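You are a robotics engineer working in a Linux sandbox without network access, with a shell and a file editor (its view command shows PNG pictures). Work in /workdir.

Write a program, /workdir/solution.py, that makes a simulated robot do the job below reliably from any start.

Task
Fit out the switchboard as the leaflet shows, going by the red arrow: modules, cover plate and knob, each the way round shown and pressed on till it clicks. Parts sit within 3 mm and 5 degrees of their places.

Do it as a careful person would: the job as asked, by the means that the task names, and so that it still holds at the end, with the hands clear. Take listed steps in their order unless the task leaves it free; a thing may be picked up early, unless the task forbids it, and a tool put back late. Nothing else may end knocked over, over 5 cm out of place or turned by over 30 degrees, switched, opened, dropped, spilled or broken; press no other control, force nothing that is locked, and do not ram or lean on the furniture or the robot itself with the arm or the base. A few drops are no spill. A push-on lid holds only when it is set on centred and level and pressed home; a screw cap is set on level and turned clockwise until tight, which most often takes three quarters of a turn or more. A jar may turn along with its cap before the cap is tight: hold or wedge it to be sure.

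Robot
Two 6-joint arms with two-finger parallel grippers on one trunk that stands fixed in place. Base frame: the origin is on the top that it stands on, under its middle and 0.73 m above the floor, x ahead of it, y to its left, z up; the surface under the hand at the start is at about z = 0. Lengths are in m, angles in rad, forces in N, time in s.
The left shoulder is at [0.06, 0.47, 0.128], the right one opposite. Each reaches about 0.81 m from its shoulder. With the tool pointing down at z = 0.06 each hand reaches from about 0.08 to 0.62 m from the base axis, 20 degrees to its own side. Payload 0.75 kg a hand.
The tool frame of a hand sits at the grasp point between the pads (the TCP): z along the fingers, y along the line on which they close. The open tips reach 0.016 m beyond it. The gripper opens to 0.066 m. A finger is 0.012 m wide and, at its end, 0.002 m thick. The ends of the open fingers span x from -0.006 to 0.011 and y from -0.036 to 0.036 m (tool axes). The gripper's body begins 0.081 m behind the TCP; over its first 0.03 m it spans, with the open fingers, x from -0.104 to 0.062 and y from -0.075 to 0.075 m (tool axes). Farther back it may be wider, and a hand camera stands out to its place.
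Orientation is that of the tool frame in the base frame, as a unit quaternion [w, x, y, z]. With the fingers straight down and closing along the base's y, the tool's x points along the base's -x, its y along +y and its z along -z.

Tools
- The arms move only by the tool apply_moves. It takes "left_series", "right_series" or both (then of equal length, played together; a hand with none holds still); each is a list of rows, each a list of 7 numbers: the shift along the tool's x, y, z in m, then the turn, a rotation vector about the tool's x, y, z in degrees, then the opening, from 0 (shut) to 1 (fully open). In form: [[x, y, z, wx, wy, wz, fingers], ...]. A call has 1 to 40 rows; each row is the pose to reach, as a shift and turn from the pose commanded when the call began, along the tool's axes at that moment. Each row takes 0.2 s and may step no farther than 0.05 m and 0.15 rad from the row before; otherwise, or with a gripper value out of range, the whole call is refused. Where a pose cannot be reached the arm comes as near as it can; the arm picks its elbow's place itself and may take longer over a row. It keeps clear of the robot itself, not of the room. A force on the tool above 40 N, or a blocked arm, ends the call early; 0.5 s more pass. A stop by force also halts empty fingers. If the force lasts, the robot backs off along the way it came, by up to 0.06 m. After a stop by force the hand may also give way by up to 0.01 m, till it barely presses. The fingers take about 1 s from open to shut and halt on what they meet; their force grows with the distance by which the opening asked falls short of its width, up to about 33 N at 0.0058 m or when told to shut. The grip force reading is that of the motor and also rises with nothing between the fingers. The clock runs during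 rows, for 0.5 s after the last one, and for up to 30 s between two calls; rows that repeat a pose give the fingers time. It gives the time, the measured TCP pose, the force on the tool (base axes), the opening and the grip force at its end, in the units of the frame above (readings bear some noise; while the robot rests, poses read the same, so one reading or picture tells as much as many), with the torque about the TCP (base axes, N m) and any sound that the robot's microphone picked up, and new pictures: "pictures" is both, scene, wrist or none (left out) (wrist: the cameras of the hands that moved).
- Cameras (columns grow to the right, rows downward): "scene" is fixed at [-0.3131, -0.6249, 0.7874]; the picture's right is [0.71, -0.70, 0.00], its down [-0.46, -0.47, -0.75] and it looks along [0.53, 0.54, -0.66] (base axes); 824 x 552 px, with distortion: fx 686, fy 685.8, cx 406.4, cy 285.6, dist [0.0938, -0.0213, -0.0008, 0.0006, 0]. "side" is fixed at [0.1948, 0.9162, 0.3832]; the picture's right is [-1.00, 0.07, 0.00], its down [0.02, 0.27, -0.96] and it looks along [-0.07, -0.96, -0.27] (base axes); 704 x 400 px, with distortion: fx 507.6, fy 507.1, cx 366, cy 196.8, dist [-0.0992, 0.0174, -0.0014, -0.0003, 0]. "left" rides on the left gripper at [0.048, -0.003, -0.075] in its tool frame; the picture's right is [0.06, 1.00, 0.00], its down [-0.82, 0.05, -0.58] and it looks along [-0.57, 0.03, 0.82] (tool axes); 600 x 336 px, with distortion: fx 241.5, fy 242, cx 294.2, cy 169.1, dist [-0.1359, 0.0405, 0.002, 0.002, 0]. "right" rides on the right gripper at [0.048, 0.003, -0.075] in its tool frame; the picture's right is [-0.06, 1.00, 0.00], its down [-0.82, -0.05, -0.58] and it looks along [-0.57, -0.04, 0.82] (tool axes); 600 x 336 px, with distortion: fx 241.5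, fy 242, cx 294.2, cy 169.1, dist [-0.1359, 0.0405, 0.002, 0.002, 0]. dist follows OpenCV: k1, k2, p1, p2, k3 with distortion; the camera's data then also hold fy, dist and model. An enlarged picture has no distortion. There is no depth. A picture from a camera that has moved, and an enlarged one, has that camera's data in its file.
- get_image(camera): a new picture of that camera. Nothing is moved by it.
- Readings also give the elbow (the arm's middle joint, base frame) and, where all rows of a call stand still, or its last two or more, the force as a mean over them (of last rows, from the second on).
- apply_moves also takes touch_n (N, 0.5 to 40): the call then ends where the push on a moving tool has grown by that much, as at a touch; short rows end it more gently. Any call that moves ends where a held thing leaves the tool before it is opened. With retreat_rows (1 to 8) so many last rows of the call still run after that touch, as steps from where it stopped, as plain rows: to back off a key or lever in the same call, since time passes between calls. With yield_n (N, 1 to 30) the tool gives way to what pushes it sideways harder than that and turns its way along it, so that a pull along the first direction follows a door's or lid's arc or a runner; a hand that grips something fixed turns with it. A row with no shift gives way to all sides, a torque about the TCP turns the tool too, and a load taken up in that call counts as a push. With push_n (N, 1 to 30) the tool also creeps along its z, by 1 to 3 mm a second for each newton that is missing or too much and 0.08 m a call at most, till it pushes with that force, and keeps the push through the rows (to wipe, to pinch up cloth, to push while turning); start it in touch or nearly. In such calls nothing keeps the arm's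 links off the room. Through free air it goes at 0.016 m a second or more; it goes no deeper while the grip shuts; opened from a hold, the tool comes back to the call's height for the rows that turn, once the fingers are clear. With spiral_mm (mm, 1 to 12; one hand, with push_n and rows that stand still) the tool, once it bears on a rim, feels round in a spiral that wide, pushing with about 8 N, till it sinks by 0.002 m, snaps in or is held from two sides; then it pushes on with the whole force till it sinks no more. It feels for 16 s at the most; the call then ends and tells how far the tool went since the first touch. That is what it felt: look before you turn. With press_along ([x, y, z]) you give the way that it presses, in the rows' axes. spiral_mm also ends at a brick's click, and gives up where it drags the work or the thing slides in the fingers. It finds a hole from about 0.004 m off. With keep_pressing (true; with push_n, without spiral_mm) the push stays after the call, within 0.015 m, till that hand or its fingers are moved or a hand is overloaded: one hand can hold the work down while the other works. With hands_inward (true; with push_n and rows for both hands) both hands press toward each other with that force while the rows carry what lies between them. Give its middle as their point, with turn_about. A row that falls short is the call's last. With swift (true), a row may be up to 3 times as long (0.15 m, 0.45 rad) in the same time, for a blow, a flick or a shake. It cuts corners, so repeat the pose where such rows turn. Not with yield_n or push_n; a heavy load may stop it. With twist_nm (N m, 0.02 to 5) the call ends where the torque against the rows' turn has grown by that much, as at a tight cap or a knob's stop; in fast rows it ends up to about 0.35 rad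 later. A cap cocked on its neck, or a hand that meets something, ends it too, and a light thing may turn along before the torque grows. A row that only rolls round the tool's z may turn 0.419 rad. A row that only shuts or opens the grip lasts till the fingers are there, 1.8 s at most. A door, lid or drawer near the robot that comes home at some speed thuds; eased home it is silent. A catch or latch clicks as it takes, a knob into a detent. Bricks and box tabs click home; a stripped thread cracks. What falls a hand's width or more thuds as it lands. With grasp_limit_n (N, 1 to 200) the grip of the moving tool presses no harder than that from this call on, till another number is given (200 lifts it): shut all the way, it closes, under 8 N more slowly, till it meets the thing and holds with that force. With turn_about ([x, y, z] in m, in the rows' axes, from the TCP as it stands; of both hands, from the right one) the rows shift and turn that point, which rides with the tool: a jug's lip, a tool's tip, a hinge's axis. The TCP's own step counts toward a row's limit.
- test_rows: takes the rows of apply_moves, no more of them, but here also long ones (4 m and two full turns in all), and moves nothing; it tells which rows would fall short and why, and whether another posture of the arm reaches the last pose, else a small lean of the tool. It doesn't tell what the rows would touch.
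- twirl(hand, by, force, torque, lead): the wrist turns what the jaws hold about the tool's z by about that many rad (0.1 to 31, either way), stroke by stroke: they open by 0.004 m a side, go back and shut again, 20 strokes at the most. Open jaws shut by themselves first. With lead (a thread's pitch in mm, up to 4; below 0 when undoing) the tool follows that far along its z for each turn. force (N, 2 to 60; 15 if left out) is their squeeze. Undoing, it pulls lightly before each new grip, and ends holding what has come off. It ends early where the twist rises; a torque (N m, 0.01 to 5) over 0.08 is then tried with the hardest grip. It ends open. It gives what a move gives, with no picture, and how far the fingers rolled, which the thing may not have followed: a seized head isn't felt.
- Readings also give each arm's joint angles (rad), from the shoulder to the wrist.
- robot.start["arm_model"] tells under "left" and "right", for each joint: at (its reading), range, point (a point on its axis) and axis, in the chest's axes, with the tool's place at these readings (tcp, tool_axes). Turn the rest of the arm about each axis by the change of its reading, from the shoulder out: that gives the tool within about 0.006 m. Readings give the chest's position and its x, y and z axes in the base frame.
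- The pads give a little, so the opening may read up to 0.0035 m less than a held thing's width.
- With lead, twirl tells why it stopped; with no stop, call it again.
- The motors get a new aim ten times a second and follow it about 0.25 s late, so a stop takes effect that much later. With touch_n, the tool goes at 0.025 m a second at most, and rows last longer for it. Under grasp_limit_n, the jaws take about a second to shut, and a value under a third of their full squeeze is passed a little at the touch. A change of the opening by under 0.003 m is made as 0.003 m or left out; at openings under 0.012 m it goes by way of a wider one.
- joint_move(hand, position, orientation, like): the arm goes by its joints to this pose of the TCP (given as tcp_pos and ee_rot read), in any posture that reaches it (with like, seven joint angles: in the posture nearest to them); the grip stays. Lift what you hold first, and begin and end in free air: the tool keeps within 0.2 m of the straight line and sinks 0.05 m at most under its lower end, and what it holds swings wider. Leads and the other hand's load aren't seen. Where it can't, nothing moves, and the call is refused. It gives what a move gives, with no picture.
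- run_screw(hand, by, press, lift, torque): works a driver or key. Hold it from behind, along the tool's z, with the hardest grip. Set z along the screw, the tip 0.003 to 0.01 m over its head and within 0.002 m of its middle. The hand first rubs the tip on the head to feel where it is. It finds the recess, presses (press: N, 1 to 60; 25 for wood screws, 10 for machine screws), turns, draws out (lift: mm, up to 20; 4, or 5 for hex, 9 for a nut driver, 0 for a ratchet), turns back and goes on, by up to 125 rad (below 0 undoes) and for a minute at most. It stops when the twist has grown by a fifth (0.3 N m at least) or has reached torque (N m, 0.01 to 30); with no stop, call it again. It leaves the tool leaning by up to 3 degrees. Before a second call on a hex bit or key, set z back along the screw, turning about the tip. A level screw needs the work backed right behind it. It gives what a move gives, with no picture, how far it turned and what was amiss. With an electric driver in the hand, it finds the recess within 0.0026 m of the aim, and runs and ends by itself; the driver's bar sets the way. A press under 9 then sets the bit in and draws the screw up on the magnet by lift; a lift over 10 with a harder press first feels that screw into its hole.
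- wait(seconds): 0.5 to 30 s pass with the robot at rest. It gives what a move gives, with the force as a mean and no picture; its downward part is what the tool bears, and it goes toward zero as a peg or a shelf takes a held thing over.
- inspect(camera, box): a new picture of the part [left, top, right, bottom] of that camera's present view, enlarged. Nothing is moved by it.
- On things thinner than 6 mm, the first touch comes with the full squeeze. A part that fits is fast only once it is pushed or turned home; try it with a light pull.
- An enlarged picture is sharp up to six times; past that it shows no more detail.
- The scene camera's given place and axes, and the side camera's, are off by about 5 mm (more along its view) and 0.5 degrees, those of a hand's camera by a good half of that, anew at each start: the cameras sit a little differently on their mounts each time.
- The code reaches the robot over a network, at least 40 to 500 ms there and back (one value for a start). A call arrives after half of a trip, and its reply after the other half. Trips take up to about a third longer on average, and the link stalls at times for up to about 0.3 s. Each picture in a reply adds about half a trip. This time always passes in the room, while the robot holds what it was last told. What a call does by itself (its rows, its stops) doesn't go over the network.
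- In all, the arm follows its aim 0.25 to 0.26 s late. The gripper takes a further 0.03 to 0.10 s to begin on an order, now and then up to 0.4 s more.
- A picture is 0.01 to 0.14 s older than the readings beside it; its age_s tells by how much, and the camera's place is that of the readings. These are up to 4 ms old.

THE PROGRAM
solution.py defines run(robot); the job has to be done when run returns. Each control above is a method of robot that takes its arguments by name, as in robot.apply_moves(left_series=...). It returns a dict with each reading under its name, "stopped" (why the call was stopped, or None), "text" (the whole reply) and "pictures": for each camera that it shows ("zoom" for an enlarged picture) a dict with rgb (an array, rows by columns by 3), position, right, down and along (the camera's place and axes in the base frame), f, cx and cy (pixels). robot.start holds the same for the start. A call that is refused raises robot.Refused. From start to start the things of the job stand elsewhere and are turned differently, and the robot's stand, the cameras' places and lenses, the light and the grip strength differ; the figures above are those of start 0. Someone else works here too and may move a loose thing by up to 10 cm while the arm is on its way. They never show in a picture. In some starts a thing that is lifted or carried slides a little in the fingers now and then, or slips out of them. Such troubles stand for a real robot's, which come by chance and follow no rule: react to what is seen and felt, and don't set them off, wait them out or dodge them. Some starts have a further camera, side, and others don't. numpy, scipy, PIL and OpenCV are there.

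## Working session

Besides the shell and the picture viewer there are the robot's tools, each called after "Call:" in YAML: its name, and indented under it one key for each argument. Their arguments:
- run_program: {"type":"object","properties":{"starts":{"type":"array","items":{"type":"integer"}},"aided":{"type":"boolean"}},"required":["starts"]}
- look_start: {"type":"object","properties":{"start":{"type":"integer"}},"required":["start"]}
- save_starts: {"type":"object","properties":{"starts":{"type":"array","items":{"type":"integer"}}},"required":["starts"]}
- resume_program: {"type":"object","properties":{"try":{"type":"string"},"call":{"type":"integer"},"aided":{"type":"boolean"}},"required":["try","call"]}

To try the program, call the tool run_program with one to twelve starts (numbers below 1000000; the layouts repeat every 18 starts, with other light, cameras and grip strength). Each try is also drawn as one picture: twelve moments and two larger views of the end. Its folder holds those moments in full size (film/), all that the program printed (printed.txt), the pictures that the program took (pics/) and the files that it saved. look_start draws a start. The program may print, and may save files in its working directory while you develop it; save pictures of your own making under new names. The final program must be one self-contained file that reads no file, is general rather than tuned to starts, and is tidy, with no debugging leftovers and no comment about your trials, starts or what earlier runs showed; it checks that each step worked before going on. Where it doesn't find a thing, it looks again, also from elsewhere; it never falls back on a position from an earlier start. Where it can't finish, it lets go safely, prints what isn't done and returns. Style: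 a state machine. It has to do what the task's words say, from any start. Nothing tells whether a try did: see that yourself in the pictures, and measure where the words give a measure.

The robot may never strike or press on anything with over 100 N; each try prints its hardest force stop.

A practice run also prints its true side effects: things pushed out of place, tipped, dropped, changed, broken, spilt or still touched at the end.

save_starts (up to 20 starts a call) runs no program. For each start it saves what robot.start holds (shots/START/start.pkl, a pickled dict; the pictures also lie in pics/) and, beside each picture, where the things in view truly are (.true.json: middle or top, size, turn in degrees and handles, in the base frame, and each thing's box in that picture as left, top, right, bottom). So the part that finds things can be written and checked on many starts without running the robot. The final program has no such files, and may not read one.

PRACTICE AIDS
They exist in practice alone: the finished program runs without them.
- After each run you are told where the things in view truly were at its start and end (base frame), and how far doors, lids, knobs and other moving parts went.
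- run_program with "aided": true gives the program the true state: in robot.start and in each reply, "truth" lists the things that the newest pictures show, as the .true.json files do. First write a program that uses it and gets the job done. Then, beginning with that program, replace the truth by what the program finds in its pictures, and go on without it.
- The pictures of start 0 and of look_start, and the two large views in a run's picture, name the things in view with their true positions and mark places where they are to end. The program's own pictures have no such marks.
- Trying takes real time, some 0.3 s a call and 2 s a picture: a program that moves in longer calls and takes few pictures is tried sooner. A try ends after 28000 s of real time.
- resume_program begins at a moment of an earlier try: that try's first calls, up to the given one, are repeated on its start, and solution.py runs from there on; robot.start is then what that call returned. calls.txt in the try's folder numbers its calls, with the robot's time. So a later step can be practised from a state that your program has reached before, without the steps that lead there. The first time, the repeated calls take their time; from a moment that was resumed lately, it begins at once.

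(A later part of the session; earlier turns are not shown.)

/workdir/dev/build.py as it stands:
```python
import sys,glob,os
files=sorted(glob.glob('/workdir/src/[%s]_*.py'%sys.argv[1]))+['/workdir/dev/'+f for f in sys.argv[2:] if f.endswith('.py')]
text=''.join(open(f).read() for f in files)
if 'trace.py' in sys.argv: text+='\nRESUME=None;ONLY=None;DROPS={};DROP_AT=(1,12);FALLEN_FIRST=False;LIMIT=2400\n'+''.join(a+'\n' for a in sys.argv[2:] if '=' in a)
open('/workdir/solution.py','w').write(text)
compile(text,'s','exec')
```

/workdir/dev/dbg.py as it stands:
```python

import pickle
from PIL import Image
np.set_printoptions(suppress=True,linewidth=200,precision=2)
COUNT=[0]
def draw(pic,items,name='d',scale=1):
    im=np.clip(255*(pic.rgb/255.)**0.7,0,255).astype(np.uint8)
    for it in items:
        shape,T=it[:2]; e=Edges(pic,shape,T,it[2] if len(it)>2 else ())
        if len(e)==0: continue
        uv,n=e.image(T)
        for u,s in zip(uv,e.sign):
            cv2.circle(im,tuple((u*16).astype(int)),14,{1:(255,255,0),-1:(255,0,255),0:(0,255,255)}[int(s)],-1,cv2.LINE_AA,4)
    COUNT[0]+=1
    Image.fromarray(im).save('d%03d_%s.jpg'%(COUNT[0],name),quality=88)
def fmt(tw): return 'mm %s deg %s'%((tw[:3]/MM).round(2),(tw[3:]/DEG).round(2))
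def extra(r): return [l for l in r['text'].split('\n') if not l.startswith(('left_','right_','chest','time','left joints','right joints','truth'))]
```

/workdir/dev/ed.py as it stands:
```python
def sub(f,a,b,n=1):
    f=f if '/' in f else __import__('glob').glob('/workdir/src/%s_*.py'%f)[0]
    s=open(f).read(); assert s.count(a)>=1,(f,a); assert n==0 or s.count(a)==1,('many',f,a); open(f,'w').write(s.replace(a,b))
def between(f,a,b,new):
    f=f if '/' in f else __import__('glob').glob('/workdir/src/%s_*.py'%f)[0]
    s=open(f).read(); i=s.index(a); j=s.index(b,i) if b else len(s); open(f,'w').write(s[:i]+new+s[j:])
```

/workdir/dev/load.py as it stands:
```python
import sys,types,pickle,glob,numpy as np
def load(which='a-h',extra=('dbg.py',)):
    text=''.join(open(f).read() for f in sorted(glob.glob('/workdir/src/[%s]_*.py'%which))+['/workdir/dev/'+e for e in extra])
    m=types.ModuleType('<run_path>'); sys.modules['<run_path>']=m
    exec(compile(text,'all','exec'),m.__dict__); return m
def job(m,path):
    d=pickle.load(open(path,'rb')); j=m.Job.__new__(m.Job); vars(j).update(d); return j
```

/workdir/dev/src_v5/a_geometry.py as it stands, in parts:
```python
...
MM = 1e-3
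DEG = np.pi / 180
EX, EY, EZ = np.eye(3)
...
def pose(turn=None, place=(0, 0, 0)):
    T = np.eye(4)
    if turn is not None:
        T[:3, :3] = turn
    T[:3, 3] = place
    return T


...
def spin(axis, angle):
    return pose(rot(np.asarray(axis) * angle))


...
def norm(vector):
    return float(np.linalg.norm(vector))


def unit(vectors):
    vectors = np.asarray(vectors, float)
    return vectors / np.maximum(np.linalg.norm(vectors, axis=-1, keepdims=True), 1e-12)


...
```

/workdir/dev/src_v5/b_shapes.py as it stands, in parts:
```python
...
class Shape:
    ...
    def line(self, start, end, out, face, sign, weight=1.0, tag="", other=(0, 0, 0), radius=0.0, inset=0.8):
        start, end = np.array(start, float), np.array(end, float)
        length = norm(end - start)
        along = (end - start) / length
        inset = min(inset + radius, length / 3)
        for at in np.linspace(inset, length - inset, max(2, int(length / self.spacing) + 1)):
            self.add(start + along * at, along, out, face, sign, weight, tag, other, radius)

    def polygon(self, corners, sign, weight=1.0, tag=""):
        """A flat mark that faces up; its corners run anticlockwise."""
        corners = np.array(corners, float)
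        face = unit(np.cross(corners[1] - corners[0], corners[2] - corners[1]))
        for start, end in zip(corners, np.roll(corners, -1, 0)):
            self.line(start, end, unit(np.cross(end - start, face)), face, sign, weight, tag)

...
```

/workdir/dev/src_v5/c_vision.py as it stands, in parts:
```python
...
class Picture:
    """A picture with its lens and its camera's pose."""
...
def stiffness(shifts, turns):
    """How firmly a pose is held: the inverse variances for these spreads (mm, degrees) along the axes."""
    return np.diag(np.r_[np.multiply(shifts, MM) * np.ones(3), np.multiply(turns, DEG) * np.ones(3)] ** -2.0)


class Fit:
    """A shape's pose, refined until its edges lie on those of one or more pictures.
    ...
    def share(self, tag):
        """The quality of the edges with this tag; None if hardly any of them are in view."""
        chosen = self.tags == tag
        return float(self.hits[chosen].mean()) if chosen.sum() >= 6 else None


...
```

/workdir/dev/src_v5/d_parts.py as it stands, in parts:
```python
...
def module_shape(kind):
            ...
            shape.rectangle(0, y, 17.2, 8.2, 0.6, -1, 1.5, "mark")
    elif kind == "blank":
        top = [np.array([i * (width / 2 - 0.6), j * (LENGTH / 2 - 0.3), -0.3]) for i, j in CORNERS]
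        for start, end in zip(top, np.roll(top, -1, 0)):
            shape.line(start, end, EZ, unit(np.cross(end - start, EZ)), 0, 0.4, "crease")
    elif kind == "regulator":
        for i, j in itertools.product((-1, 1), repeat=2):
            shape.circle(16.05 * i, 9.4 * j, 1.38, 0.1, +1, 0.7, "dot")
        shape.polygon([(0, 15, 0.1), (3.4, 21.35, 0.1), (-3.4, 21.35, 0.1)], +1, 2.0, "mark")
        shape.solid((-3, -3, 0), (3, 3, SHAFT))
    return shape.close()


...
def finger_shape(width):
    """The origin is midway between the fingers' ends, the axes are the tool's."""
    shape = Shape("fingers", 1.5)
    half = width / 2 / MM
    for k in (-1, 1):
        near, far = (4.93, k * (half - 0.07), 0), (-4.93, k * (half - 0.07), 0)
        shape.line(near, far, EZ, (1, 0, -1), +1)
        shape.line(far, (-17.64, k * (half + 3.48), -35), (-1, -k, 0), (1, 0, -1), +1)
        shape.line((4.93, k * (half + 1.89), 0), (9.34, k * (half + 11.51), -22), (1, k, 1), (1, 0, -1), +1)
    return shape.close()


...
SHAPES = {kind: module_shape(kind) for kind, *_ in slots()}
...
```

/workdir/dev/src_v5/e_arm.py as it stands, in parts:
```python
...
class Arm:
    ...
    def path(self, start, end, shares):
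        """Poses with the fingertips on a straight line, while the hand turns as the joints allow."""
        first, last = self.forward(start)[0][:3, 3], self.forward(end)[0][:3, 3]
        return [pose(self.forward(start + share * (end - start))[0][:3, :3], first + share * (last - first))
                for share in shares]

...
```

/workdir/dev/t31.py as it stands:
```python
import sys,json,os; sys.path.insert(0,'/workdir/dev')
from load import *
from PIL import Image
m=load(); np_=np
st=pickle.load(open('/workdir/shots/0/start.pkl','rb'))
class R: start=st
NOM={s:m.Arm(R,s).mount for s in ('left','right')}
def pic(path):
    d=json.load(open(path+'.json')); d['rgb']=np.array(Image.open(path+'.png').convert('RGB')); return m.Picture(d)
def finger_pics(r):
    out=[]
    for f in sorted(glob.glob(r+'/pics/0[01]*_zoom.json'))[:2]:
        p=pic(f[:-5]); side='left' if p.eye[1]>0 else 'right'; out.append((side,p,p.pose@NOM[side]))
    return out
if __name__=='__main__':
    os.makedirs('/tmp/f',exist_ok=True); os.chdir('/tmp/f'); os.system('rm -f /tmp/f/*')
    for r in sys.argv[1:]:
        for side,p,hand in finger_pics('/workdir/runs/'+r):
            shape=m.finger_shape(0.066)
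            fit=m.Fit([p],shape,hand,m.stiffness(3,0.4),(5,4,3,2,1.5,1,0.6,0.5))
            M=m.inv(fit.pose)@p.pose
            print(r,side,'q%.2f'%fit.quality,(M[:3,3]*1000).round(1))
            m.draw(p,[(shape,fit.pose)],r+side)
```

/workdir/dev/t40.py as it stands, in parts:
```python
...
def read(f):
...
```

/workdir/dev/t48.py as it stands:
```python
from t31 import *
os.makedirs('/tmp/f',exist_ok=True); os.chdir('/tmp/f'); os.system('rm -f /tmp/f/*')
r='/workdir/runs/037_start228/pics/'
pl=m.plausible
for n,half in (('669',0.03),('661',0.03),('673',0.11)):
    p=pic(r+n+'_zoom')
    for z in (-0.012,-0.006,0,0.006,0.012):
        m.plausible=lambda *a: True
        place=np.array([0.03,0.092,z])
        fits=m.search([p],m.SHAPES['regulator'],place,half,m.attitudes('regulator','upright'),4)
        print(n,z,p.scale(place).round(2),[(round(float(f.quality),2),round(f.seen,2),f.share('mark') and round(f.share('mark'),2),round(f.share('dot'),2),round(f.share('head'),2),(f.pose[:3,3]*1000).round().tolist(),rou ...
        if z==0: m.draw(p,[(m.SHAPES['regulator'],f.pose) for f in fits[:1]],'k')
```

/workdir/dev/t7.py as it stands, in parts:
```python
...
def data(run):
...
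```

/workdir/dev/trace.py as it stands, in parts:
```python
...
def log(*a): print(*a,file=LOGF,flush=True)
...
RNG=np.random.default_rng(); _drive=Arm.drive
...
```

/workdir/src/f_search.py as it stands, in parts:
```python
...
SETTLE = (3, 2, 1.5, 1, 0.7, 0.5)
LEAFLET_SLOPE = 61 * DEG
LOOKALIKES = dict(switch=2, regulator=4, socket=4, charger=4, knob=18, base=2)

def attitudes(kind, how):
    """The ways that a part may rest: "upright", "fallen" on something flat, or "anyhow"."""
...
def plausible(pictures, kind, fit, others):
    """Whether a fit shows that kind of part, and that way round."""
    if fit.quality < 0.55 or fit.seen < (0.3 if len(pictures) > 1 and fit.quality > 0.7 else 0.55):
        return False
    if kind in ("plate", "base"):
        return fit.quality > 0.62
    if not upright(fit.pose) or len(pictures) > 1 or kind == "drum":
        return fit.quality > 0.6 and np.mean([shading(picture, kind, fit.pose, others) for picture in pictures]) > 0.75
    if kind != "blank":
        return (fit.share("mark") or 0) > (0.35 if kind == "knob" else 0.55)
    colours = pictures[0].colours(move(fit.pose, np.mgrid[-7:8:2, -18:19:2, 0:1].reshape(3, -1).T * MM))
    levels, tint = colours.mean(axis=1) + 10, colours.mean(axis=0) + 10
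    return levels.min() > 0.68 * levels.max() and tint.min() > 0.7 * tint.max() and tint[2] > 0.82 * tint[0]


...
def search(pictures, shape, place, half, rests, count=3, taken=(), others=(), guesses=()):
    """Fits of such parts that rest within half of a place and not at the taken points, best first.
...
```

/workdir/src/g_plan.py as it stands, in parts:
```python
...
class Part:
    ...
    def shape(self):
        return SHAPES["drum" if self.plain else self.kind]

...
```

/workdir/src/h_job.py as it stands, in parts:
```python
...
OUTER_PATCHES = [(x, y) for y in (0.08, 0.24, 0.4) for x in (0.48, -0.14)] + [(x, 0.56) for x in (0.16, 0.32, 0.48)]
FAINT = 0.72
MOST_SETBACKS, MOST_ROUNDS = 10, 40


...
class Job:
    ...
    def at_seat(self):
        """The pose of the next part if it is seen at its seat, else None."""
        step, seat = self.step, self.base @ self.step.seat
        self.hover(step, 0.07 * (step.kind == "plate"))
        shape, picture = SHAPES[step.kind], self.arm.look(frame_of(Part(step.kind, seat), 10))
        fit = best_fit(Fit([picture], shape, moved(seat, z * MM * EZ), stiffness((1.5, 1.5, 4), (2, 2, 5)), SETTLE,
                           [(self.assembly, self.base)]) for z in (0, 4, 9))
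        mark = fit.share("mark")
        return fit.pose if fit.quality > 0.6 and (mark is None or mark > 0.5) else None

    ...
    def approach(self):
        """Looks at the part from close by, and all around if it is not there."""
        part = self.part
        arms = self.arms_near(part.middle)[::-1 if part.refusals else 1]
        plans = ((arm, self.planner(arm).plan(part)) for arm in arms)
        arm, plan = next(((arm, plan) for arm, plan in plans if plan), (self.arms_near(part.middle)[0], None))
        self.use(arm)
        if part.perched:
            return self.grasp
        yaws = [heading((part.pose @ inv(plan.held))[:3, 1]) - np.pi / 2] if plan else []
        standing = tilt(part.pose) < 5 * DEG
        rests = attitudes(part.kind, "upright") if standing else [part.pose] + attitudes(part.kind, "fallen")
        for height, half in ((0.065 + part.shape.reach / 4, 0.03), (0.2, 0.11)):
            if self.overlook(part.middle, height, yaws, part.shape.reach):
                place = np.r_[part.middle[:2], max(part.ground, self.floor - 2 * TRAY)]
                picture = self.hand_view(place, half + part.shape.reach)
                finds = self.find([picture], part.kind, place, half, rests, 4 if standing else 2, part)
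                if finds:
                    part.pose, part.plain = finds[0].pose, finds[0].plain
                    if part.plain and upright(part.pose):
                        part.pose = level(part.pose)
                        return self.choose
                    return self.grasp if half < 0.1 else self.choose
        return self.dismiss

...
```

View /workdir/pics/v.png

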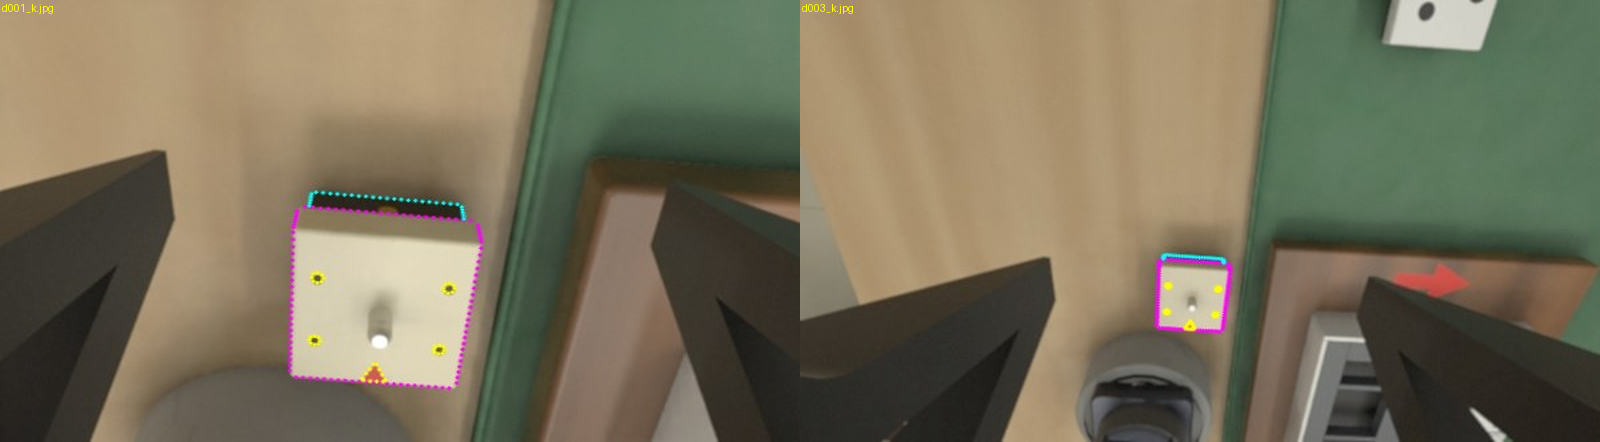

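```bash
cd /workdir/dev; cat > e1.py <<'E'
from ed import *
sub('d','''        shape.polygon([(0, 15, 0.1), (3.4, 21.35, 0.1), (-3.4, 21.35, 0.1)], +1, 2.0, "mark")
''','''        for k in (-1, 1):
            shape.line((0, 15, 0.1), (3.4 * k, 21.35, 0.1), unit((6.35 * k, -3.4, 0)), EZ, +1, 3.0, "mark")
''')
E
python3 e1.py; cat > t49.py <<'E'
from t31 import *
import re,collections,cv2
S=collections.defaultdict(list)
same={'switch':('indicator',),'indicator':('switch',),'blank':('switch','indicator'),'regulator':('socket','charger'),'socket':('regulator','charger'),'charger':('socket','regulator'),'knob':()}
m.plausible=lambda *a: True
for r in sorted(glob.glob('/workdir/runs/03[25]_*')):
    tr=open(r+'/trace.txt').read()
    zs=sorted(glob.glob(r+'/pics/*_zoom.json'),key=lambda f:int(os.path.basename(f).split('_')[0]))
    calls=[int(l.split()[0]) for l in open(r+'/calls.txt') if 'inspect' in l]
    if len(calls)!=len(zs): continue
    for kind in same:
        mm=re.search(r'search \d+ %s \[(.*?)\] p1 n1 \d+s (\S+) \[(.*?)\] y(\S+).*\ngrasp %s call (\d+)'%(kind,kind),tr)
        if not mm: continue
        c=int(mm.group(5)); i=max(k for k,x in enumerate(calls) if x<=c)
        for blur in (0.8,1.8):
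            p=pic(zs[i][:-5]); p.smooth=cv2.GaussianBlur(p.rgb.astype(np.float32),(0,0),blur)
            place=np.array([float(x) for x in mm.group(1).split()])*1e-3
            f=m.search([p],m.SHAPES[kind],place,0.03,m.attitudes(kind,'upright'),4)
            if not f or f[0].quality<0.55: continue
            f=f[0]; hold=m.stiffness((8,8,4),2)
            S[kind,'true',blur].append((f.quality,f.share('mark') or 0))
            for other,turns in [(kind,(180,) if kind=='switch' else (90,180,270) if kind in('regulator','socket','knob') else (90,) if kind=='charger' else ())]+[(o,(0,90,180,270) if kind in('regulator','socket','charger') else (0,180)) for o in same[kind]]:
                gs=[m.Fit([p],m.SHAPES[other],f.pose@m.spin(m.EZ,t*m.DEG),hold,m.SETTLE,(),200) for t in turns]
                if gs: g=max(gs,key=lambda g:g.share('mark') or 0); S[kind,'as '+other,blur].append((g.quality,g.share('mark') or 0))
for k in sorted(S):
    v=np.array(S[k]); print(k,len(v),'q',np.percentile(v[:,0],[0,50,100]).round(2),'mark',np.percentile(v[:,1],[0,50,100]).round(2))
E
timeout 560 python3 t49.py; python3 t48.py | sed -n '3p;8p;13p'
```

```text
('blank', 'as indicator', 0.8) 12 q [0.42 0.48 0.67] mark [0. 0. 0.]
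('blank', 'as indicator', 1.8) 10 q [0.39 0.45 0.65] mark [0. 0. 0.]
('blank', 'as switch', 0.8) 12 q [0.49 0.53 0.72] mark [0. 0. 0.]
('blank', 'as switch', 1.8) 10 q [0.42 0.5  0.71] mark [0. 0. 0.]
('blank', 'true', 0.8) 12 q [0.65 0.81 0.98] mark [0. 0. 0.]
('blank', 'true', 1.8) 10 q [0.56 0.73 0.93] mark [0. 0. 0.]
('charger', 'as charger', 0.8) 12 q [0.47 0.49 0.51] mark [0.   0.   0.04]
('charger', 'as charger', 1.8) 11 q [0.29 0.32 0.47] mark [0. 0. 0.]
('charger', 'as regulator', 0.8) 12 q [0.21 0.36 0.42] mark [0.   0.   0.09]
('charger', 'as regulator', 1.8) 11 q [0.12 0.22 0.26] mark [0.   0.   0.02]
('charger', 'as socket', 0.8) 12 q [0.19 0.34 0.43] mark [0.05 0.07 0.1 ]
('charger', 'as socket', 1.8) 11 q [0.11 0.16 0.23] mark [0.01 0.03 0.05]
('charger', 'true', 0.8) 12 q [0.74 0.92 0.98] mark [0.84 0.98 0.99]
('charger', 'true', 1.8) 11 q [0.61 0.68 0.92] mark [0.72 0.86 0.96]
('indicator', 'as switch', 0.8) 12 q [0.63 0.66 0.69] mark [0.01 0.03 0.05]
('indicator', 'as switch', 1.8) 12 q [0.57 0.59 0.62] mark [0.   0.   0.02]
('indicator', 'true', 0.8) 12 q [0.86 0.9  0.93] mark [0.94 0.98 0.99]
('indicator', 'true', 1.8) 12 q [0.69 0.81 0.86] mark [0.54 0.85 0.97]
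('knob', 'as knob', 0.8) 12 q [0.51 0.57 0.61] mark [0.03 0.1  0.14]
('knob', 'as knob', 1.8) 12 q [0.43 0.48 0.58] mark [0.  0.1 0.1]
('knob', 'true', 0.8) 12 q [0.62 0.91 1.  ] mark [0.16 0.95 1.  ]
('knob', 'true', 1.8) 12 q [0.6  0.78 0.98] mark [0.41 0.88 0.99]
('regulator', 'as charger', 0.8) 12 q [0.48 0.57 0.6 ] mark [0.   0.02 0.04]
('regulator', 'as charger', 1.8) 12 q [0.45 0.51 0.54] mark [0.   0.01 0.03]
('regulator', 'as regulator', 0.8) 12 q [0.48 0.62 0.69] mark [0.   0.   0.03]
('regulator', 'as regulator', 1.8) 12 q [0.39 0.6  0.66] mark [0. 0. 0.]
('regulator', 'as socket', 0.8) 12 q [0.54 0.66 0.69] mark [0. 0. 0.]
('regulator', 'as socket', 1.8) 12 q [0.51 0.59 0.61] mark [0. 0. 0.]
('regulator', 'true', 0.8) 12 q [0.79 0.94 0.98] mark [0.85 0.97 0.98]
('regulator', 'true', 1.8) 12 q [0.72 0.85 0.88] mark [0.81 0.93 0.96]
('socket', 'as charger', 0.8) 12 q [0.48 0.54 0.56] mark [0. 0. 0.]
('socket', 'as charger', 1.8) 12 q [0.46 0.49 0.51] mark [0. 0. 0.]
('socket', 'as regulator', 0.8) 12 q [0.58 0.64 0.67] mark [0.   0.   0.02]
('socket', 'as regulator', 1.8) 12 q [0.56 0.6  0.63] mark [0. 0. 0.]
('socket', 'as socket', 0.8) 12 q [0.62 0.65 0.68] mark [0.24 0.3  0.3 ]
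('socket', 'as socket', 1.8) 12 q [0.59 0.64 0.67] mark [0.21 0.25 0.28]
('socket', 'true', 0.8) 12 q [0.88 0.91 0.95] mark [0.88 0.98 0.99]
('socket', 'true', 1.8) 12 q [0.75 0.82 0.87] mark [0.7  0.85 0.93]
('switch', 'as indicator', 0.8) 12 q [0.54 0.66 0.68] mark [0.   0.02 0.28]
('switch', 'as indicator', 1.8) 12 q [0.52 0.61 0.65] mark [0.   0.   0.29]
('switch', 'as switch', 0.8) 12 q [0.5  0.73 0.75] mark [0. 0. 0.]
('switch', 'as switch', 1.8) 12 q [0.49 0.67 0.72] mark [0. 0. 0.]
('switch', 'true', 0.8) 12 q [0.64 0.93 0.95] mark [0.74 0.98 0.99]
('switch', 'true', 1.8) 12 q [0.62 0.84 0.91] mark [0.73 0.92 0.98]
669 0 2.66 [(0.84, 1.0, 0.8, 0.64, 0.87, [39.0, 93.0, 29.0], 177)]
661 0 2.67 [(0.83, 1.0, 0.82, 0.64, 0.86, [39.0, 93.0, 29.0], 177)]
673 0 1.06 [(0.94, 1.0, 0.97, 0.99, 0.93, [44.0, 95.0, 31.0], 178)]
```

```bash
cd /workdir/dev; cat > e1.py <<'E'
from ed import *
sub('f','''(0.35 if kind == "knob" else 0.55)''','''(0.4 if fit.quality > FAINT else 0.55)''')
sub('h','''FAINT = 0.72
''','')
sub('f','''LEAFLET_SLOPE = 61 * DEG
''','''FAINT = 0.72
LEAFLET_SLOPE = 61 * DEG
''')
sub('h','''(mark is None or mark > 0.5)''','''(mark is None or mark > 0.4)''')
sub('h','''                if finds:
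                    part.pose, part.plain = finds[0].pose, finds[0].plain
''','''                if finds:
                    stayed = norm(finds[0].middle - part.middle) < 10 * MM and not finds[0].faint
                    part.pose, part.plain = finds[0].pose, finds[0].plain
''')
sub('h','''self.grasp if half < 0.1 else self.choose''','''self.grasp if half < 0.1 or stayed else self.choose''')
E
python3 e1.py; cd ..; for r in runs/03[25]_*; do echo $r $(awk '/^insert knob/{p=1} p' $r/trace.txt | grep -E "sink|off" | sed 's/F\[.*//' | tr -s ' ' | tr '\n' ' '); done
```

```text
runs/032_start105 sink [0.2 0.1 -6.3] [0.1 0.1 -0.3] off [0.0 0.3 0.7 -0.6 0.1 0.7] off [-0.1 0.1 -0.7 -0.6 0.2 1.0]
runs/032_start110 sink [-1.4 -0.2 -7.1] [-0.2 0.1 -0.2] off [-0.1 0.4 1.0 -0.9 0.1 1.1] off [0.0 0.4 -1.0 -0.6 0.1 0.8]
runs/032_start115 sink [-0.4 0.1 -6.9] [-0.1 -0.3 0.1] off [0.1 -0.1 0.3 -0.7 0.0 1.0] off [-0.2 0.0 -0.9 -0.7 0.1 1.1]
runs/032_start120 sink [-0.4 -0.0 -7.2] [-0.1 -0.2 0.1] off [-0.1 0.2 0.3 -0.6 0.1 -0.1] off [-0.2 0.1 -1.1 -0.6 0.1 -0.6]
runs/032_start123 sink [0.2 -0.6 -7.7] [-0.2 -0.1 -0.3] off [0.4 0.7 0.8 -0.6 0.2 1.1] off [-0.1 0.2 -1.1 -0.7 0.2 1.4]
runs/032_start128 sink [-0.7 -0.2 -6.8] [0.1 0.1 0.2] off [0.0 0.3 1.0 -0.7 0.1 0.6] off [-0.1 0.1 -0.5 -0.7 0.1 0.4]
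runs/035_start188 sink [0.5 0.0 -6.5] [-0.1 0.2 -0.0] off [-0.0 0.2 0.2 -0.6 0.1 0.2] off [-0.1 0.1 -0.9 -0.6 0.2 0.4]
runs/035_start210 sink [-0.3 0.0 -7.4] [-0.0 0.1 -0.2] off [-0.2 -0.1 0.7 -0.7 0.1 -1.9] off [-0.1 -0.0 -0.4 -0.6 0.1 -2.0]
runs/035_start211 sink [0.1 0.1 -6.8] [-0.1 0.2 -0.1] off [-0.1 0.3 0.5 -0.6 0.1 0.2] off [-0.1 0.1 -0.7 -0.8 0.2 -0.1]
runs/035_start212 sink [-0.5 0.1 -6.9] [-0.0 -0.2 -0.4] off [-0.1 0.3 0.9 -0.5 0.1 0.4] off [-0.0 0.1 -0.5 -0.6 0.1 0.2]
runs/035_start213 sink [0.2 0.7 -6.9] [-0.1 0.2 0.1] off [0.3 0.3 0.7 -0.5 0.1 -0.9] off [-0.0 0.2 -0.9 -0.5 0.1 -0.6]
runs/035_start214 sink [-0.8 -0.8 -6.1] [-0.3 0.2 -0.1] off [0.3 0.5 0.5 -0.6 0.1 0.3] off [-0.0 0.2 -0.8 -0.6 0.1 0.4]
```

```bash
cd /workdir; cat > dev/degrade.py <<'E'

_pi=Picture.__init__; LOOKS={}
def _degraded(self,data):
    rgb=np.asarray(data['rgb']); key=rgb.shape
    if key not in LOOKS:
        LOOKS[key]=(RNG.uniform(0.8,1.2),RNG.choice([0.7,1.0,1.2])*RNG.uniform(0.94,1.06,3)); log('LOOK',key,np.round(LOOKS[key][0],2),np.round(LOOKS[key][1],2))
    blur,gain=LOOKS[key]
    rgb=np.clip(cv2.GaussianBlur(rgb.astype(np.float32),(0,0),blur)*gain+RNG.normal(0,2,rgb.shape),0,255).astype(np.uint8)
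    _pi(self,dict(data,rgb=rgb))
Picture.__init__=_degraded
E
python3 dev/build.py a-h dbg.py trace.py degrade.py LIMIT=2600
```

```text
(no output)
```

Call:
run_program:
  starts: [228,236,241,248,249,251]
  aided: true

```text
start 228: the program ran to its end; ended at 1019 s after 806 calls; force stops 0; side effects: none; picture: runs/038_start228/film.png
truly, at the start (base frame, m): switchboard base middle [0.184, 0.005, 0.032], turned -90.0 degrees; white switch module middle [0.314, 0.185, 0.021], turned -90.0 degrees; white switch module middle [0.314, 0.245, 0.021], turned -90.0 degrees; white switch module middle [0.229, 0.185, 0.021], turned -90.0 degrees; white switch module middle [0.229, 0.245, 0.021], turned -90.0 degrees; red indicator module middle [0.314, 0.305, 0.021], turned -90.0 degrees; grey blank module middle [0.229, 0.305, 0.019], turned -90.0 degrees; white socket module middle [0.139, 0.26, 0.019], turned -90.0 degrees; black charger module middle [0.109, -0.18, 0.019], turned -90.0 degrees; cream regulator module middle [0.03, 0.092, 0.021], turned 179.0 degrees; gold cover plate middle [0.264, -0.245, 0.021], turned -90.0 degrees; black regulator knob middle [0.11, -0.326, 0.012], turned 75.0 degrees; switchboard leaflet middle [0.481, 0.0, 0.133], turned -90.0 degrees
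truly, at the end (base frame, m): switchboard base middle [0.184, 0.005, 0.032], turned -90.0 degrees; white switch module middle [0.221, 0.039, 0.059], turned -90.0 degrees; white switch module middle [0.221, -0.007, 0.059], turned -91.0 degrees; white switch module middle [0.221, 0.061, 0.059], turned -90.0 degrees; white switch module middle [0.221, 0.016, 0.059], turned -90.0 degrees; red indicator module middle [0.147, 0.061, 0.059], turned -91.0 degrees; grey blank module middle [0.147, -0.052, 0.057], turned -91.0 degrees; white socket module middle [0.147, 0.027, 0.057], turned -89.0 degrees; black charger module middle [0.147, -0.018, 0.057], turned -90.0 degrees; cream regulator module middle [0.221, -0.04, 0.063], turned -91.0 degrees; gold cover plate middle [0.184, 0.005, 0.065], turned -90.0 degrees; black regulator knob middle [0.221, -0.04, 0.08], turned -91.0 degrees
real 602 s left 0 {'heard': 11, 'snap': 11} []

start 236: the program ran to its end; ended at 1453 s after 880 calls; force stops 0; side effects: none; picture: runs/038_start236/film.png
truly, at the start (base frame, m): switchboard base middle [0.184, 0.005, 0.032], turned -90.0 degrees; white switch module middle [0.342, 0.161, 0.015], turned 4.0 degrees; white switch module middle [0.314, 0.245, 0.021], turned -90.0 degrees; white switch module middle [0.229, 0.185, 0.021], turned -90.0 degrees; white switch module middle [0.229, 0.245, 0.021], turned -90.0 degrees; red indicator module middle [0.314, 0.305, 0.021], turned -90.0 degrees; grey blank module middle [0.229, 0.305, 0.019], turned -90.0 degrees; white socket module middle [0.139, 0.26, 0.019], turned -90.0 degrees; black charger module middle [0.0, -0.181, 0.015], turned 160.0 degrees; cream regulator module middle [0.139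, 0.18, 0.025], turned -90.0 degrees; gold cover plate middle [0.264, -0.245, 0.021], turned -90.0 degrees; black regulator knob middle [0.107, -0.332, 0.012], turned -21.0 degrees; switchboard leaflet middle [0.483, 0.054, 0.133], turned -91.0 degrees
truly, at the end (base frame, m): switchboard base middle [0.184, 0.005, 0.032], turned -90.0 degrees; white switch module middle [0.221, -0.007, 0.059], turned -90.0 degrees; white switch module middle [0.221, 0.016, 0.059], turned -89.0 degrees; white switch module middle [0.221, 0.061, 0.059], turned -90.0 degrees; white switch module middle [0.221, 0.039, 0.059], turned -90.0 degrees; red indicator module middle [0.147, 0.061, 0.059], turned -90.0 degrees; grey blank module middle [0.147, -0.052, 0.057], turned -90.0 degrees; white socket module middle [0.147, 0.027, 0.057], turned -90.0 degrees; black charger module middle [0.147, -0.018, 0.057], turned 91.0 degrees; cream regulator module middle [0.221, -0.041, 0.063], turned -90.0 degrees; gold cover plate middle [0.184, 0.005, 0.065], turned -90.0 degrees; black regulator knob middle [0.107, -0.332, 0.012], turned -21.0 degrees; switchboard leaflet middle [0.483, 0.054, 0.133], turned -91.0 degrees
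real 785 s left 2 {'heard': 10, 'snap': 10} ['plate:there is no way to take the plate', 'plate:there is no way to take the plate', 'plate:there is no way to take the plate', 'plate:there is no way to take the plate', 'plate:there is no way to take the plate']

start 241: the program ran to its end; ended at 1437 s after 923 calls; force stops 0; side effects: none; picture: runs/038_start241/film.png
truly, at the start (base frame, m): switchboard base middle [0.184, 0.005, 0.032], turned -90.0 degrees; white switch module middle [0.332, 0.097, 0.015], turned 140.0 degrees; white switch module middle [0.314, 0.245, 0.021], turned -90.0 degrees; white switch module middle [0.229, 0.185, 0.021], turned -90.0 degrees; white switch module middle [0.229, 0.245, 0.021], turned -90.0 degrees; red indicator module middle [0.314, 0.305, 0.021], turned -90.0 degrees; grey blank module middle [0.229, 0.305, 0.019], turned -90.0 degrees; white socket module middle [0.139, 0.26, 0.019], turned -90.0 degrees; black charger module middle [0.109, -0.18, 0.019], turned -90.0 degrees; cream regulator module middle [0.139, 0.18, 0.025], turned -90.0 degrees; gold cover plate middle [0.264, -0.245, 0.021], turned -90.0 degrees; black regulator knob middle [0.109, -0.265, 0.012], turned -90.0 degrees
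truly, at the end (base frame, m): switchboard base middle [0.184, 0.005, 0.032], turned -90.0 degrees; white switch module middle [0.221, -0.006, 0.059], turned -90.0 degrees; white switch module middle [0.221, 0.016, 0.059], turned -89.0 degrees; white switch module middle [0.221, 0.062, 0.059], turned -90.0 degrees; white switch module middle [0.221, 0.039, 0.059], turned -90.0 degrees; red indicator module middle [0.147, 0.062, 0.059], turned -90.0 degrees; grey blank module middle [0.147, -0.051, 0.057], turned -91.0 degrees; white socket module middle [0.147, 0.028, 0.057], turned -90.0 degrees; black charger module middle [0.147, -0.018, 0.057], turned -90.0 degrees; cream regulator module middle [0.221, -0.04, 0.063], turned -91.0 degrees; gold cover plate middle [0.184, 0.005, 0.065], turned -90.0 degrees; black regulator knob middle [0.221, -0.04, 0.08], turned -90.0 degrees
real 769 s left 0 {'heard': 11, 'snap': 11} []

start 248: the program ran to its end; ended at 1124 s after 856 calls; force stops 0; side effects: none; picture: runs/038_start248/film.png
truly, at the start (base frame, m): switchboard base middle [0.184, 0.005, 0.032], turned -90.0 degrees; white switch module middle [0.314, 0.185, 0.021], turned -90.0 degrees; white switch module middle [0.314, 0.245, 0.021], turned -90.0 degrees; white switch module middle [0.229, 0.185, 0.021], turned -90.0 degrees; white switch module middle [0.229, 0.245, 0.021], turned -90.0 degrees; red indicator module middle [0.314, 0.305, 0.021], turned -90.0 degrees; grey blank module middle [0.229, 0.305, 0.019], turned -90.0 degrees; white socket module middle [0.139, 0.26, 0.019], turned -90.0 degrees; black charger module middle [0.109, -0.18, 0.019], turned -90.0 degrees; cream regulator module middle [0.004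, 0.181, 0.021], turned -148.0 degrees; gold cover plate middle [0.264, -0.245, 0.021], turned -90.0 degrees; black regulator knob middle [0.015, -0.313, 0.008], turned 146.0 degrees
truly, at the end (base frame, m): switchboard base middle [0.184, 0.005, 0.032], turned -90.0 degrees; white switch module middle [0.221, 0.039, 0.059], turned -90.0 degrees; white switch module middle [0.221, -0.007, 0.059], turned -91.0 degrees; white switch module middle [0.221, 0.061, 0.059], turned -91.0 degrees; white switch module middle [0.221, 0.016, 0.059], turned -91.0 degrees; red indicator module middle [0.147, 0.061, 0.059], turned -90.0 degrees; grey blank module middle [0.147, -0.052, 0.057], turned -90.0 degrees; white socket module middle [0.147, 0.027, 0.057], turned -90.0 degrees; black charger module middle [0.147, -0.018, 0.057], turned -90.0 degrees; cream regulator module middle [0.221, -0.04, 0.063], turned -90.0 degrees; gold cover plate middle [0.184, 0.005, 0.065], turned -90.0 degrees; black regulator knob middle [0.221, -0.04, 0.08], turned -92.0 degrees
real 646 s left 0 {'heard': 11, 'snap': 11} []

start 249: the program ran to its end; ended at 1314 s after 1016 calls; force stops 0; side effects: none; picture: runs/038_start249/film.png
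truly, at the start (base frame, m): switchboard base middle [0.184, 0.005, 0.032], turned -90.0 degrees; white switch module middle [0.334, 0.084, 0.015], turned 144.0 degrees; white switch module middle [0.314, 0.245, 0.021], turned -90.0 degrees; white switch module middle [0.229, 0.185, 0.021], turned -90.0 degrees; white switch module middle [0.229, 0.245, 0.021], turned -90.0 degrees; red indicator module middle [0.314, 0.305, 0.021], turned -90.0 degrees; grey blank module middle [0.229, 0.305, 0.019], turned -90.0 degrees; white socket module middle [0.139, 0.26, 0.019], turned -90.0 degrees; black charger module middle [0.109, -0.18, 0.019], turned -90.0 degrees; cream regulator module middle [0.139, 0.18, 0.025], turned -90.0 degrees; gold cover plate middle [0.264, -0.245, 0.021], turned -90.0 degrees; black regulator knob middle [0.048, -0.328, 0.008], turned 65.0 degrees
truly, at the end (base frame, m): switchboard base middle [0.184, 0.005, 0.032], turned -90.0 degrees; white switch module middle [0.221, -0.006, 0.059], turned -91.0 degrees; white switch module middle [0.221, 0.016, 0.059], turned -91.0 degrees; white switch module middle [0.221, 0.061, 0.059], turned -91.0 degrees; white switch module middle [0.221, 0.039, 0.059], turned -91.0 degrees; red indicator module middle [0.147, 0.061, 0.059], turned -91.0 degrees; grey blank module middle [0.147, -0.052, 0.057], turned -90.0 degrees; white socket module middle [0.147, 0.028, 0.057], turned -90.0 degrees; black charger module middle [0.147, -0.018, 0.057], turned -90.0 degrees; cream regulator module middle [0.221, -0.04, 0.063], turned -91.0 degrees; gold cover plate middle [0.184, 0.005, 0.065], turned -90.0 degrees; black regulator knob middle [0.221, -0.04, 0.08], turned -90.0 degrees
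real 743 s left 0 {'heard': 11, 'snap': 11} []

start 251: the program ran to its end; ended at 1530 s after 940 calls; force stops 0; side effects: none; picture: runs/038_start251/film.png
truly, at the start (base frame, m): switchboard base middle [0.184, 0.005, 0.032], turned -90.0 degrees; white switch module middle [0.342, 0.127, 0.016], turned 179.0 degrees; white switch module middle [0.314, 0.245, 0.021], turned -90.0 degrees; white switch module middle [0.229, 0.185, 0.021], turned -90.0 degrees; white switch module middle [0.229, 0.245, 0.021], turned -90.0 degrees; red indicator module middle [0.314, 0.305, 0.021], turned -90.0 degrees; grey blank module middle [0.229, 0.305, 0.019], turned -90.0 degrees; white socket module middle [0.139, 0.26, 0.019], turned -90.0 degrees; black charger module middle [0.109, -0.18, 0.019], turned -90.0 degrees; cream regulator module middle [0.139, 0.18, 0.025], turned -90.0 degrees; gold cover plate middle [0.264, -0.245, 0.021], turned -90.0 degrees; black regulator knob middle [-0.032, -0.256, 0.008], turned 84.0 degrees
truly, at the end (base frame, m): switchboard base middle [0.184, 0.005, 0.032], turned -90.0 degrees; white switch module middle [0.221, -0.006, 0.059], turned -89.0 degrees; white switch module middle [0.221, 0.016, 0.059], turned -90.0 degrees; white switch module middle [0.221, 0.062, 0.059], turned -89.0 degrees; white switch module middle [0.221, 0.039, 0.059], turned -89.0 degrees; red indicator module middle [0.147, 0.062, 0.059], turned -90.0 degrees; grey blank module middle [0.147, -0.051, 0.057], turned -90.0 degrees; white socket module middle [0.147, 0.028, 0.057], turned -90.0 degrees; black charger module middle [0.147, -0.018, 0.057], turned -91.0 degrees; cream regulator module middle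 [0.221, -0.04, 0.063], turned -89.0 degrees; gold cover plate middle [0.184, 0.005, 0.065], turned -90.0 degrees; black regulator knob middle [0.221, -0.04, 0.08], turned -92.0 degrees
real 773 s left 0 {'heard': 11, 'snap': 11} []
```

```bash
cd /workdir; grep -h LOOK runs/038_start236/trace.txt; awk '/^insert plate/{p=1} p' runs/038_start236/trace.txt | cut -c1-150 | grep -v "see .* plate" | head -70; for s in 228 241 248 249 251; do echo $s $(awk '/^insert plate/{p=1} /^approach knob/{p=0} p' runs/038_start$s/trace.txt | grep -E "off"); done
```

```text
LOOK (336, 600, 3) 0.95 [0.69 0.7  0.66]
LOOK (552, 824, 3) 1.16 [1.04 0.98 1.06]
LOOK (332, 600, 3) 1.01 [0.94 0.96 0.99]
LOOK (549, 824, 3) 1.12 [1.14 1.15 1.13]
insert plate call 676 t 557
   see 134 base q0.77 v0.26 [0.0 0.2 1.5] [-0.0 -0.0 0.3]
   descend 1.0 [0.7 1.0 8.8] [0.3 -0.1 0.1] F[0.0 2.0 1.0]
   see 136 base q0.72 v0.22 [-0.4 -0.1 -0.7] [-0.0 0.1 -0.3]
   descend 0.6 [-1.0 0.8 3.4] [-0.4 -0.1 -0.3] F[1.0 1.0 2.0]
   descend 0.6 [0.5 -0.2 3.8] [-0.2 -0.0 0.2] F[0.0 2.0 2.0]
   descend 0 [-0.1 0.2 -4.0] [0.2 -0.1 -0.2] F[0.0 2.0 2.0]
   grip 30.8 31.1
press plate call 703 t 584
   see 138 base q0.82 v0.49 [0.2 -0.1 -1.0] [-0.1 -0.0 -0.0]
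   off [-0.2 0.5 1.3 -0.1 -0.0 -0.1]
   see 139 base q0.77 v0.40 [-0.3 -0.1 0.2] [0.1 -0.2 0.1]
   grip 0.0 0.0
   descend 0.8 [2.0 1.0 0.9]
   push 2 [1.7 -0.7 -0.0] [-0.0 -2.0 5.0]
   push 7 [1.7 -0.7 -0.2] [-0.0 -0.0 12.0]
   push 12 [1.7 -0.6 -0.3] [2.0 5.0 18.0]
   push 16 [1.6 -0.8 -0.4] [0.0 -3.0 18.0]
   ! ['heard: snap']
   push 20 [1.9 -1.1 -1.4] [1.0 2.0 24.0]
   push 0 [1.9 -1.0 -1.3] [1.0 3.0 7.0]
   see 140 base q0.81 v0.50 [0.5 0.2 -0.5] [0.1 0.0 -0.1]
   off [1.0 0.1 3.4 -2.1 0.4 0.1]
   see 141 base q0.75 v0.40 [-0.4 -0.3 0.5] [-0.0 0.2 0.1]
   grip 0.0 0.0
   descend 0.8 [-0.2 0.6 1.8]
   push 2 [-0.0 -0.4 -1.8] [-0.0 1.0 2.0]
   push 7 [-0.1 -0.8 -3.3] [0.0 1.0 10.0]
   push 12 [-0.1 -0.8 -3.3] [1.0 1.0 14.0]
   push 16 [-0.1 -0.8 -3.3] [-0.0 -1.0 16.0]
   push 20 [-0.1 -0.9 -3.4] [-0.0 -2.0 19.0]
   push 24 [-0.1 -0.9 -3.4] [0.0 -0.0 24.0]
   push 27 [-0.1 -0.9 -3.4] [2.0 5.0 29.0]
   push 30 [-0.1 -0.9 -3.4] [2.0 4.0 32.0]
   push 0 [-0.1 -0.7 -3.2] [1.0 4.0 6.0]
   see 142 base q0.80 v0.50 [0.7 0.2 -0.3] [0.0 0.0 -0.0]
   off [1.0 0.1 3.6 -2.2 0.3 0.2]
   see 143 base q0.76 v0.40 [-0.4 0.2 0.5] [-0.0 -0.2 -0.1]
   grip 0.0 0.0
   descend 0.8 [0.2 0.5 1.6]
   push 2 [-0.2 -0.6 -3.1] [0.0 2.0 3.0]
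   push 7 [-0.6 -0.8 -3.4] [-2.0 -5.0 7.0]
   push 12 [-0.5 -0.9 -3.4] [-0.0 -1.0 14.0]
   push 16 [-0.6 -0.9 -3.4] [-1.0 -4.0 15.0]
   push 20 [-0.6 -0.8 -3.5] [1.0 1.0 20.0]
   push 24 [-0.6 -0.9 -3.5] [-0.0 -2.0 21.0]
   push 27 [-0.6 -0.9 -3.5] [2.0 6.0 29.0]
   push 30 [-0.5 -0.9 -3.5] [2.0 4.0 31.0]
   push 0 [-0.5 -1.8 -3.3] [-2.0 -6.0 0.0]
   see 144 base q0.82 v0.50 [-0.2 0.0 -0.5] [0.1 0.1 0.1]
   off [1.0 0.1 3.7 -2.3 0.3 0.1]
approach plate call 777 t 642
   plan left 0.3s None
   plan right 0.4s None
grasp plate call 778 t 645
   plan left 0.2s None
TROUBLE there is no way to take the plate ['grasp:1748']
   truth [184.0 5.0 65.0] y-90 t0
recover plate call 779 t 646
   grip 66.0 66.0
lose plate call 783 t 648
   see 145 base q0.66 v0.63 [-2.0 0.3 -0.6] [0.2 0.5 0.1]
   see 146 base q0.70 v0.61 [1.2 -0.7 0.9] [-0.1 -0.6 0.0]
   see 147 base q0.66 v0.65 [2.2 0.9 -0.5] [-0.1 -0.4 -0.1]
   truth [184.0 5.0 65.0] y-90 t0
   search 151 plate [189.0 10.0 59.0] p4 n17 9s 0.78 [187.6 9.9 69.5] y90 t0 | 0.78 [187.6 9.9 69.5] y90 t0
approach plate call 802 t 675
   plan left 0.3s None
   plan right 0.4s None
grasp plate call 802 t 675
228 off [-0.4 0.4 1.8 -0.3 -0.2 0.2] off [1.0 0.3 2.6 -1.4 0.5 0.4] off [-0.6 0.1 -0.2 0.3 -0.1 -0.4]
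241 off [-0.4 0.6 1.2 -0.1 -0.0 -0.1] off [-0.0 0.2 0.3 -0.3 0.1 0.1]
248 off [0.4 0.3 1.1 -0.0 0.0 0.3] off [-0.1 0.1 0.0 -0.0 -0.1 0.2]
249 off [-0.0 0.1 1.7 -0.1 -0.0 0.0] off [-0.2 0.1 0.7 -0.3 0.1 0.1]
251 off [0.2 -0.2 1.1 -0.0 0.1 -0.2] off [0.4 1.2 0.4 -0.9 0.2 -0.2]
```

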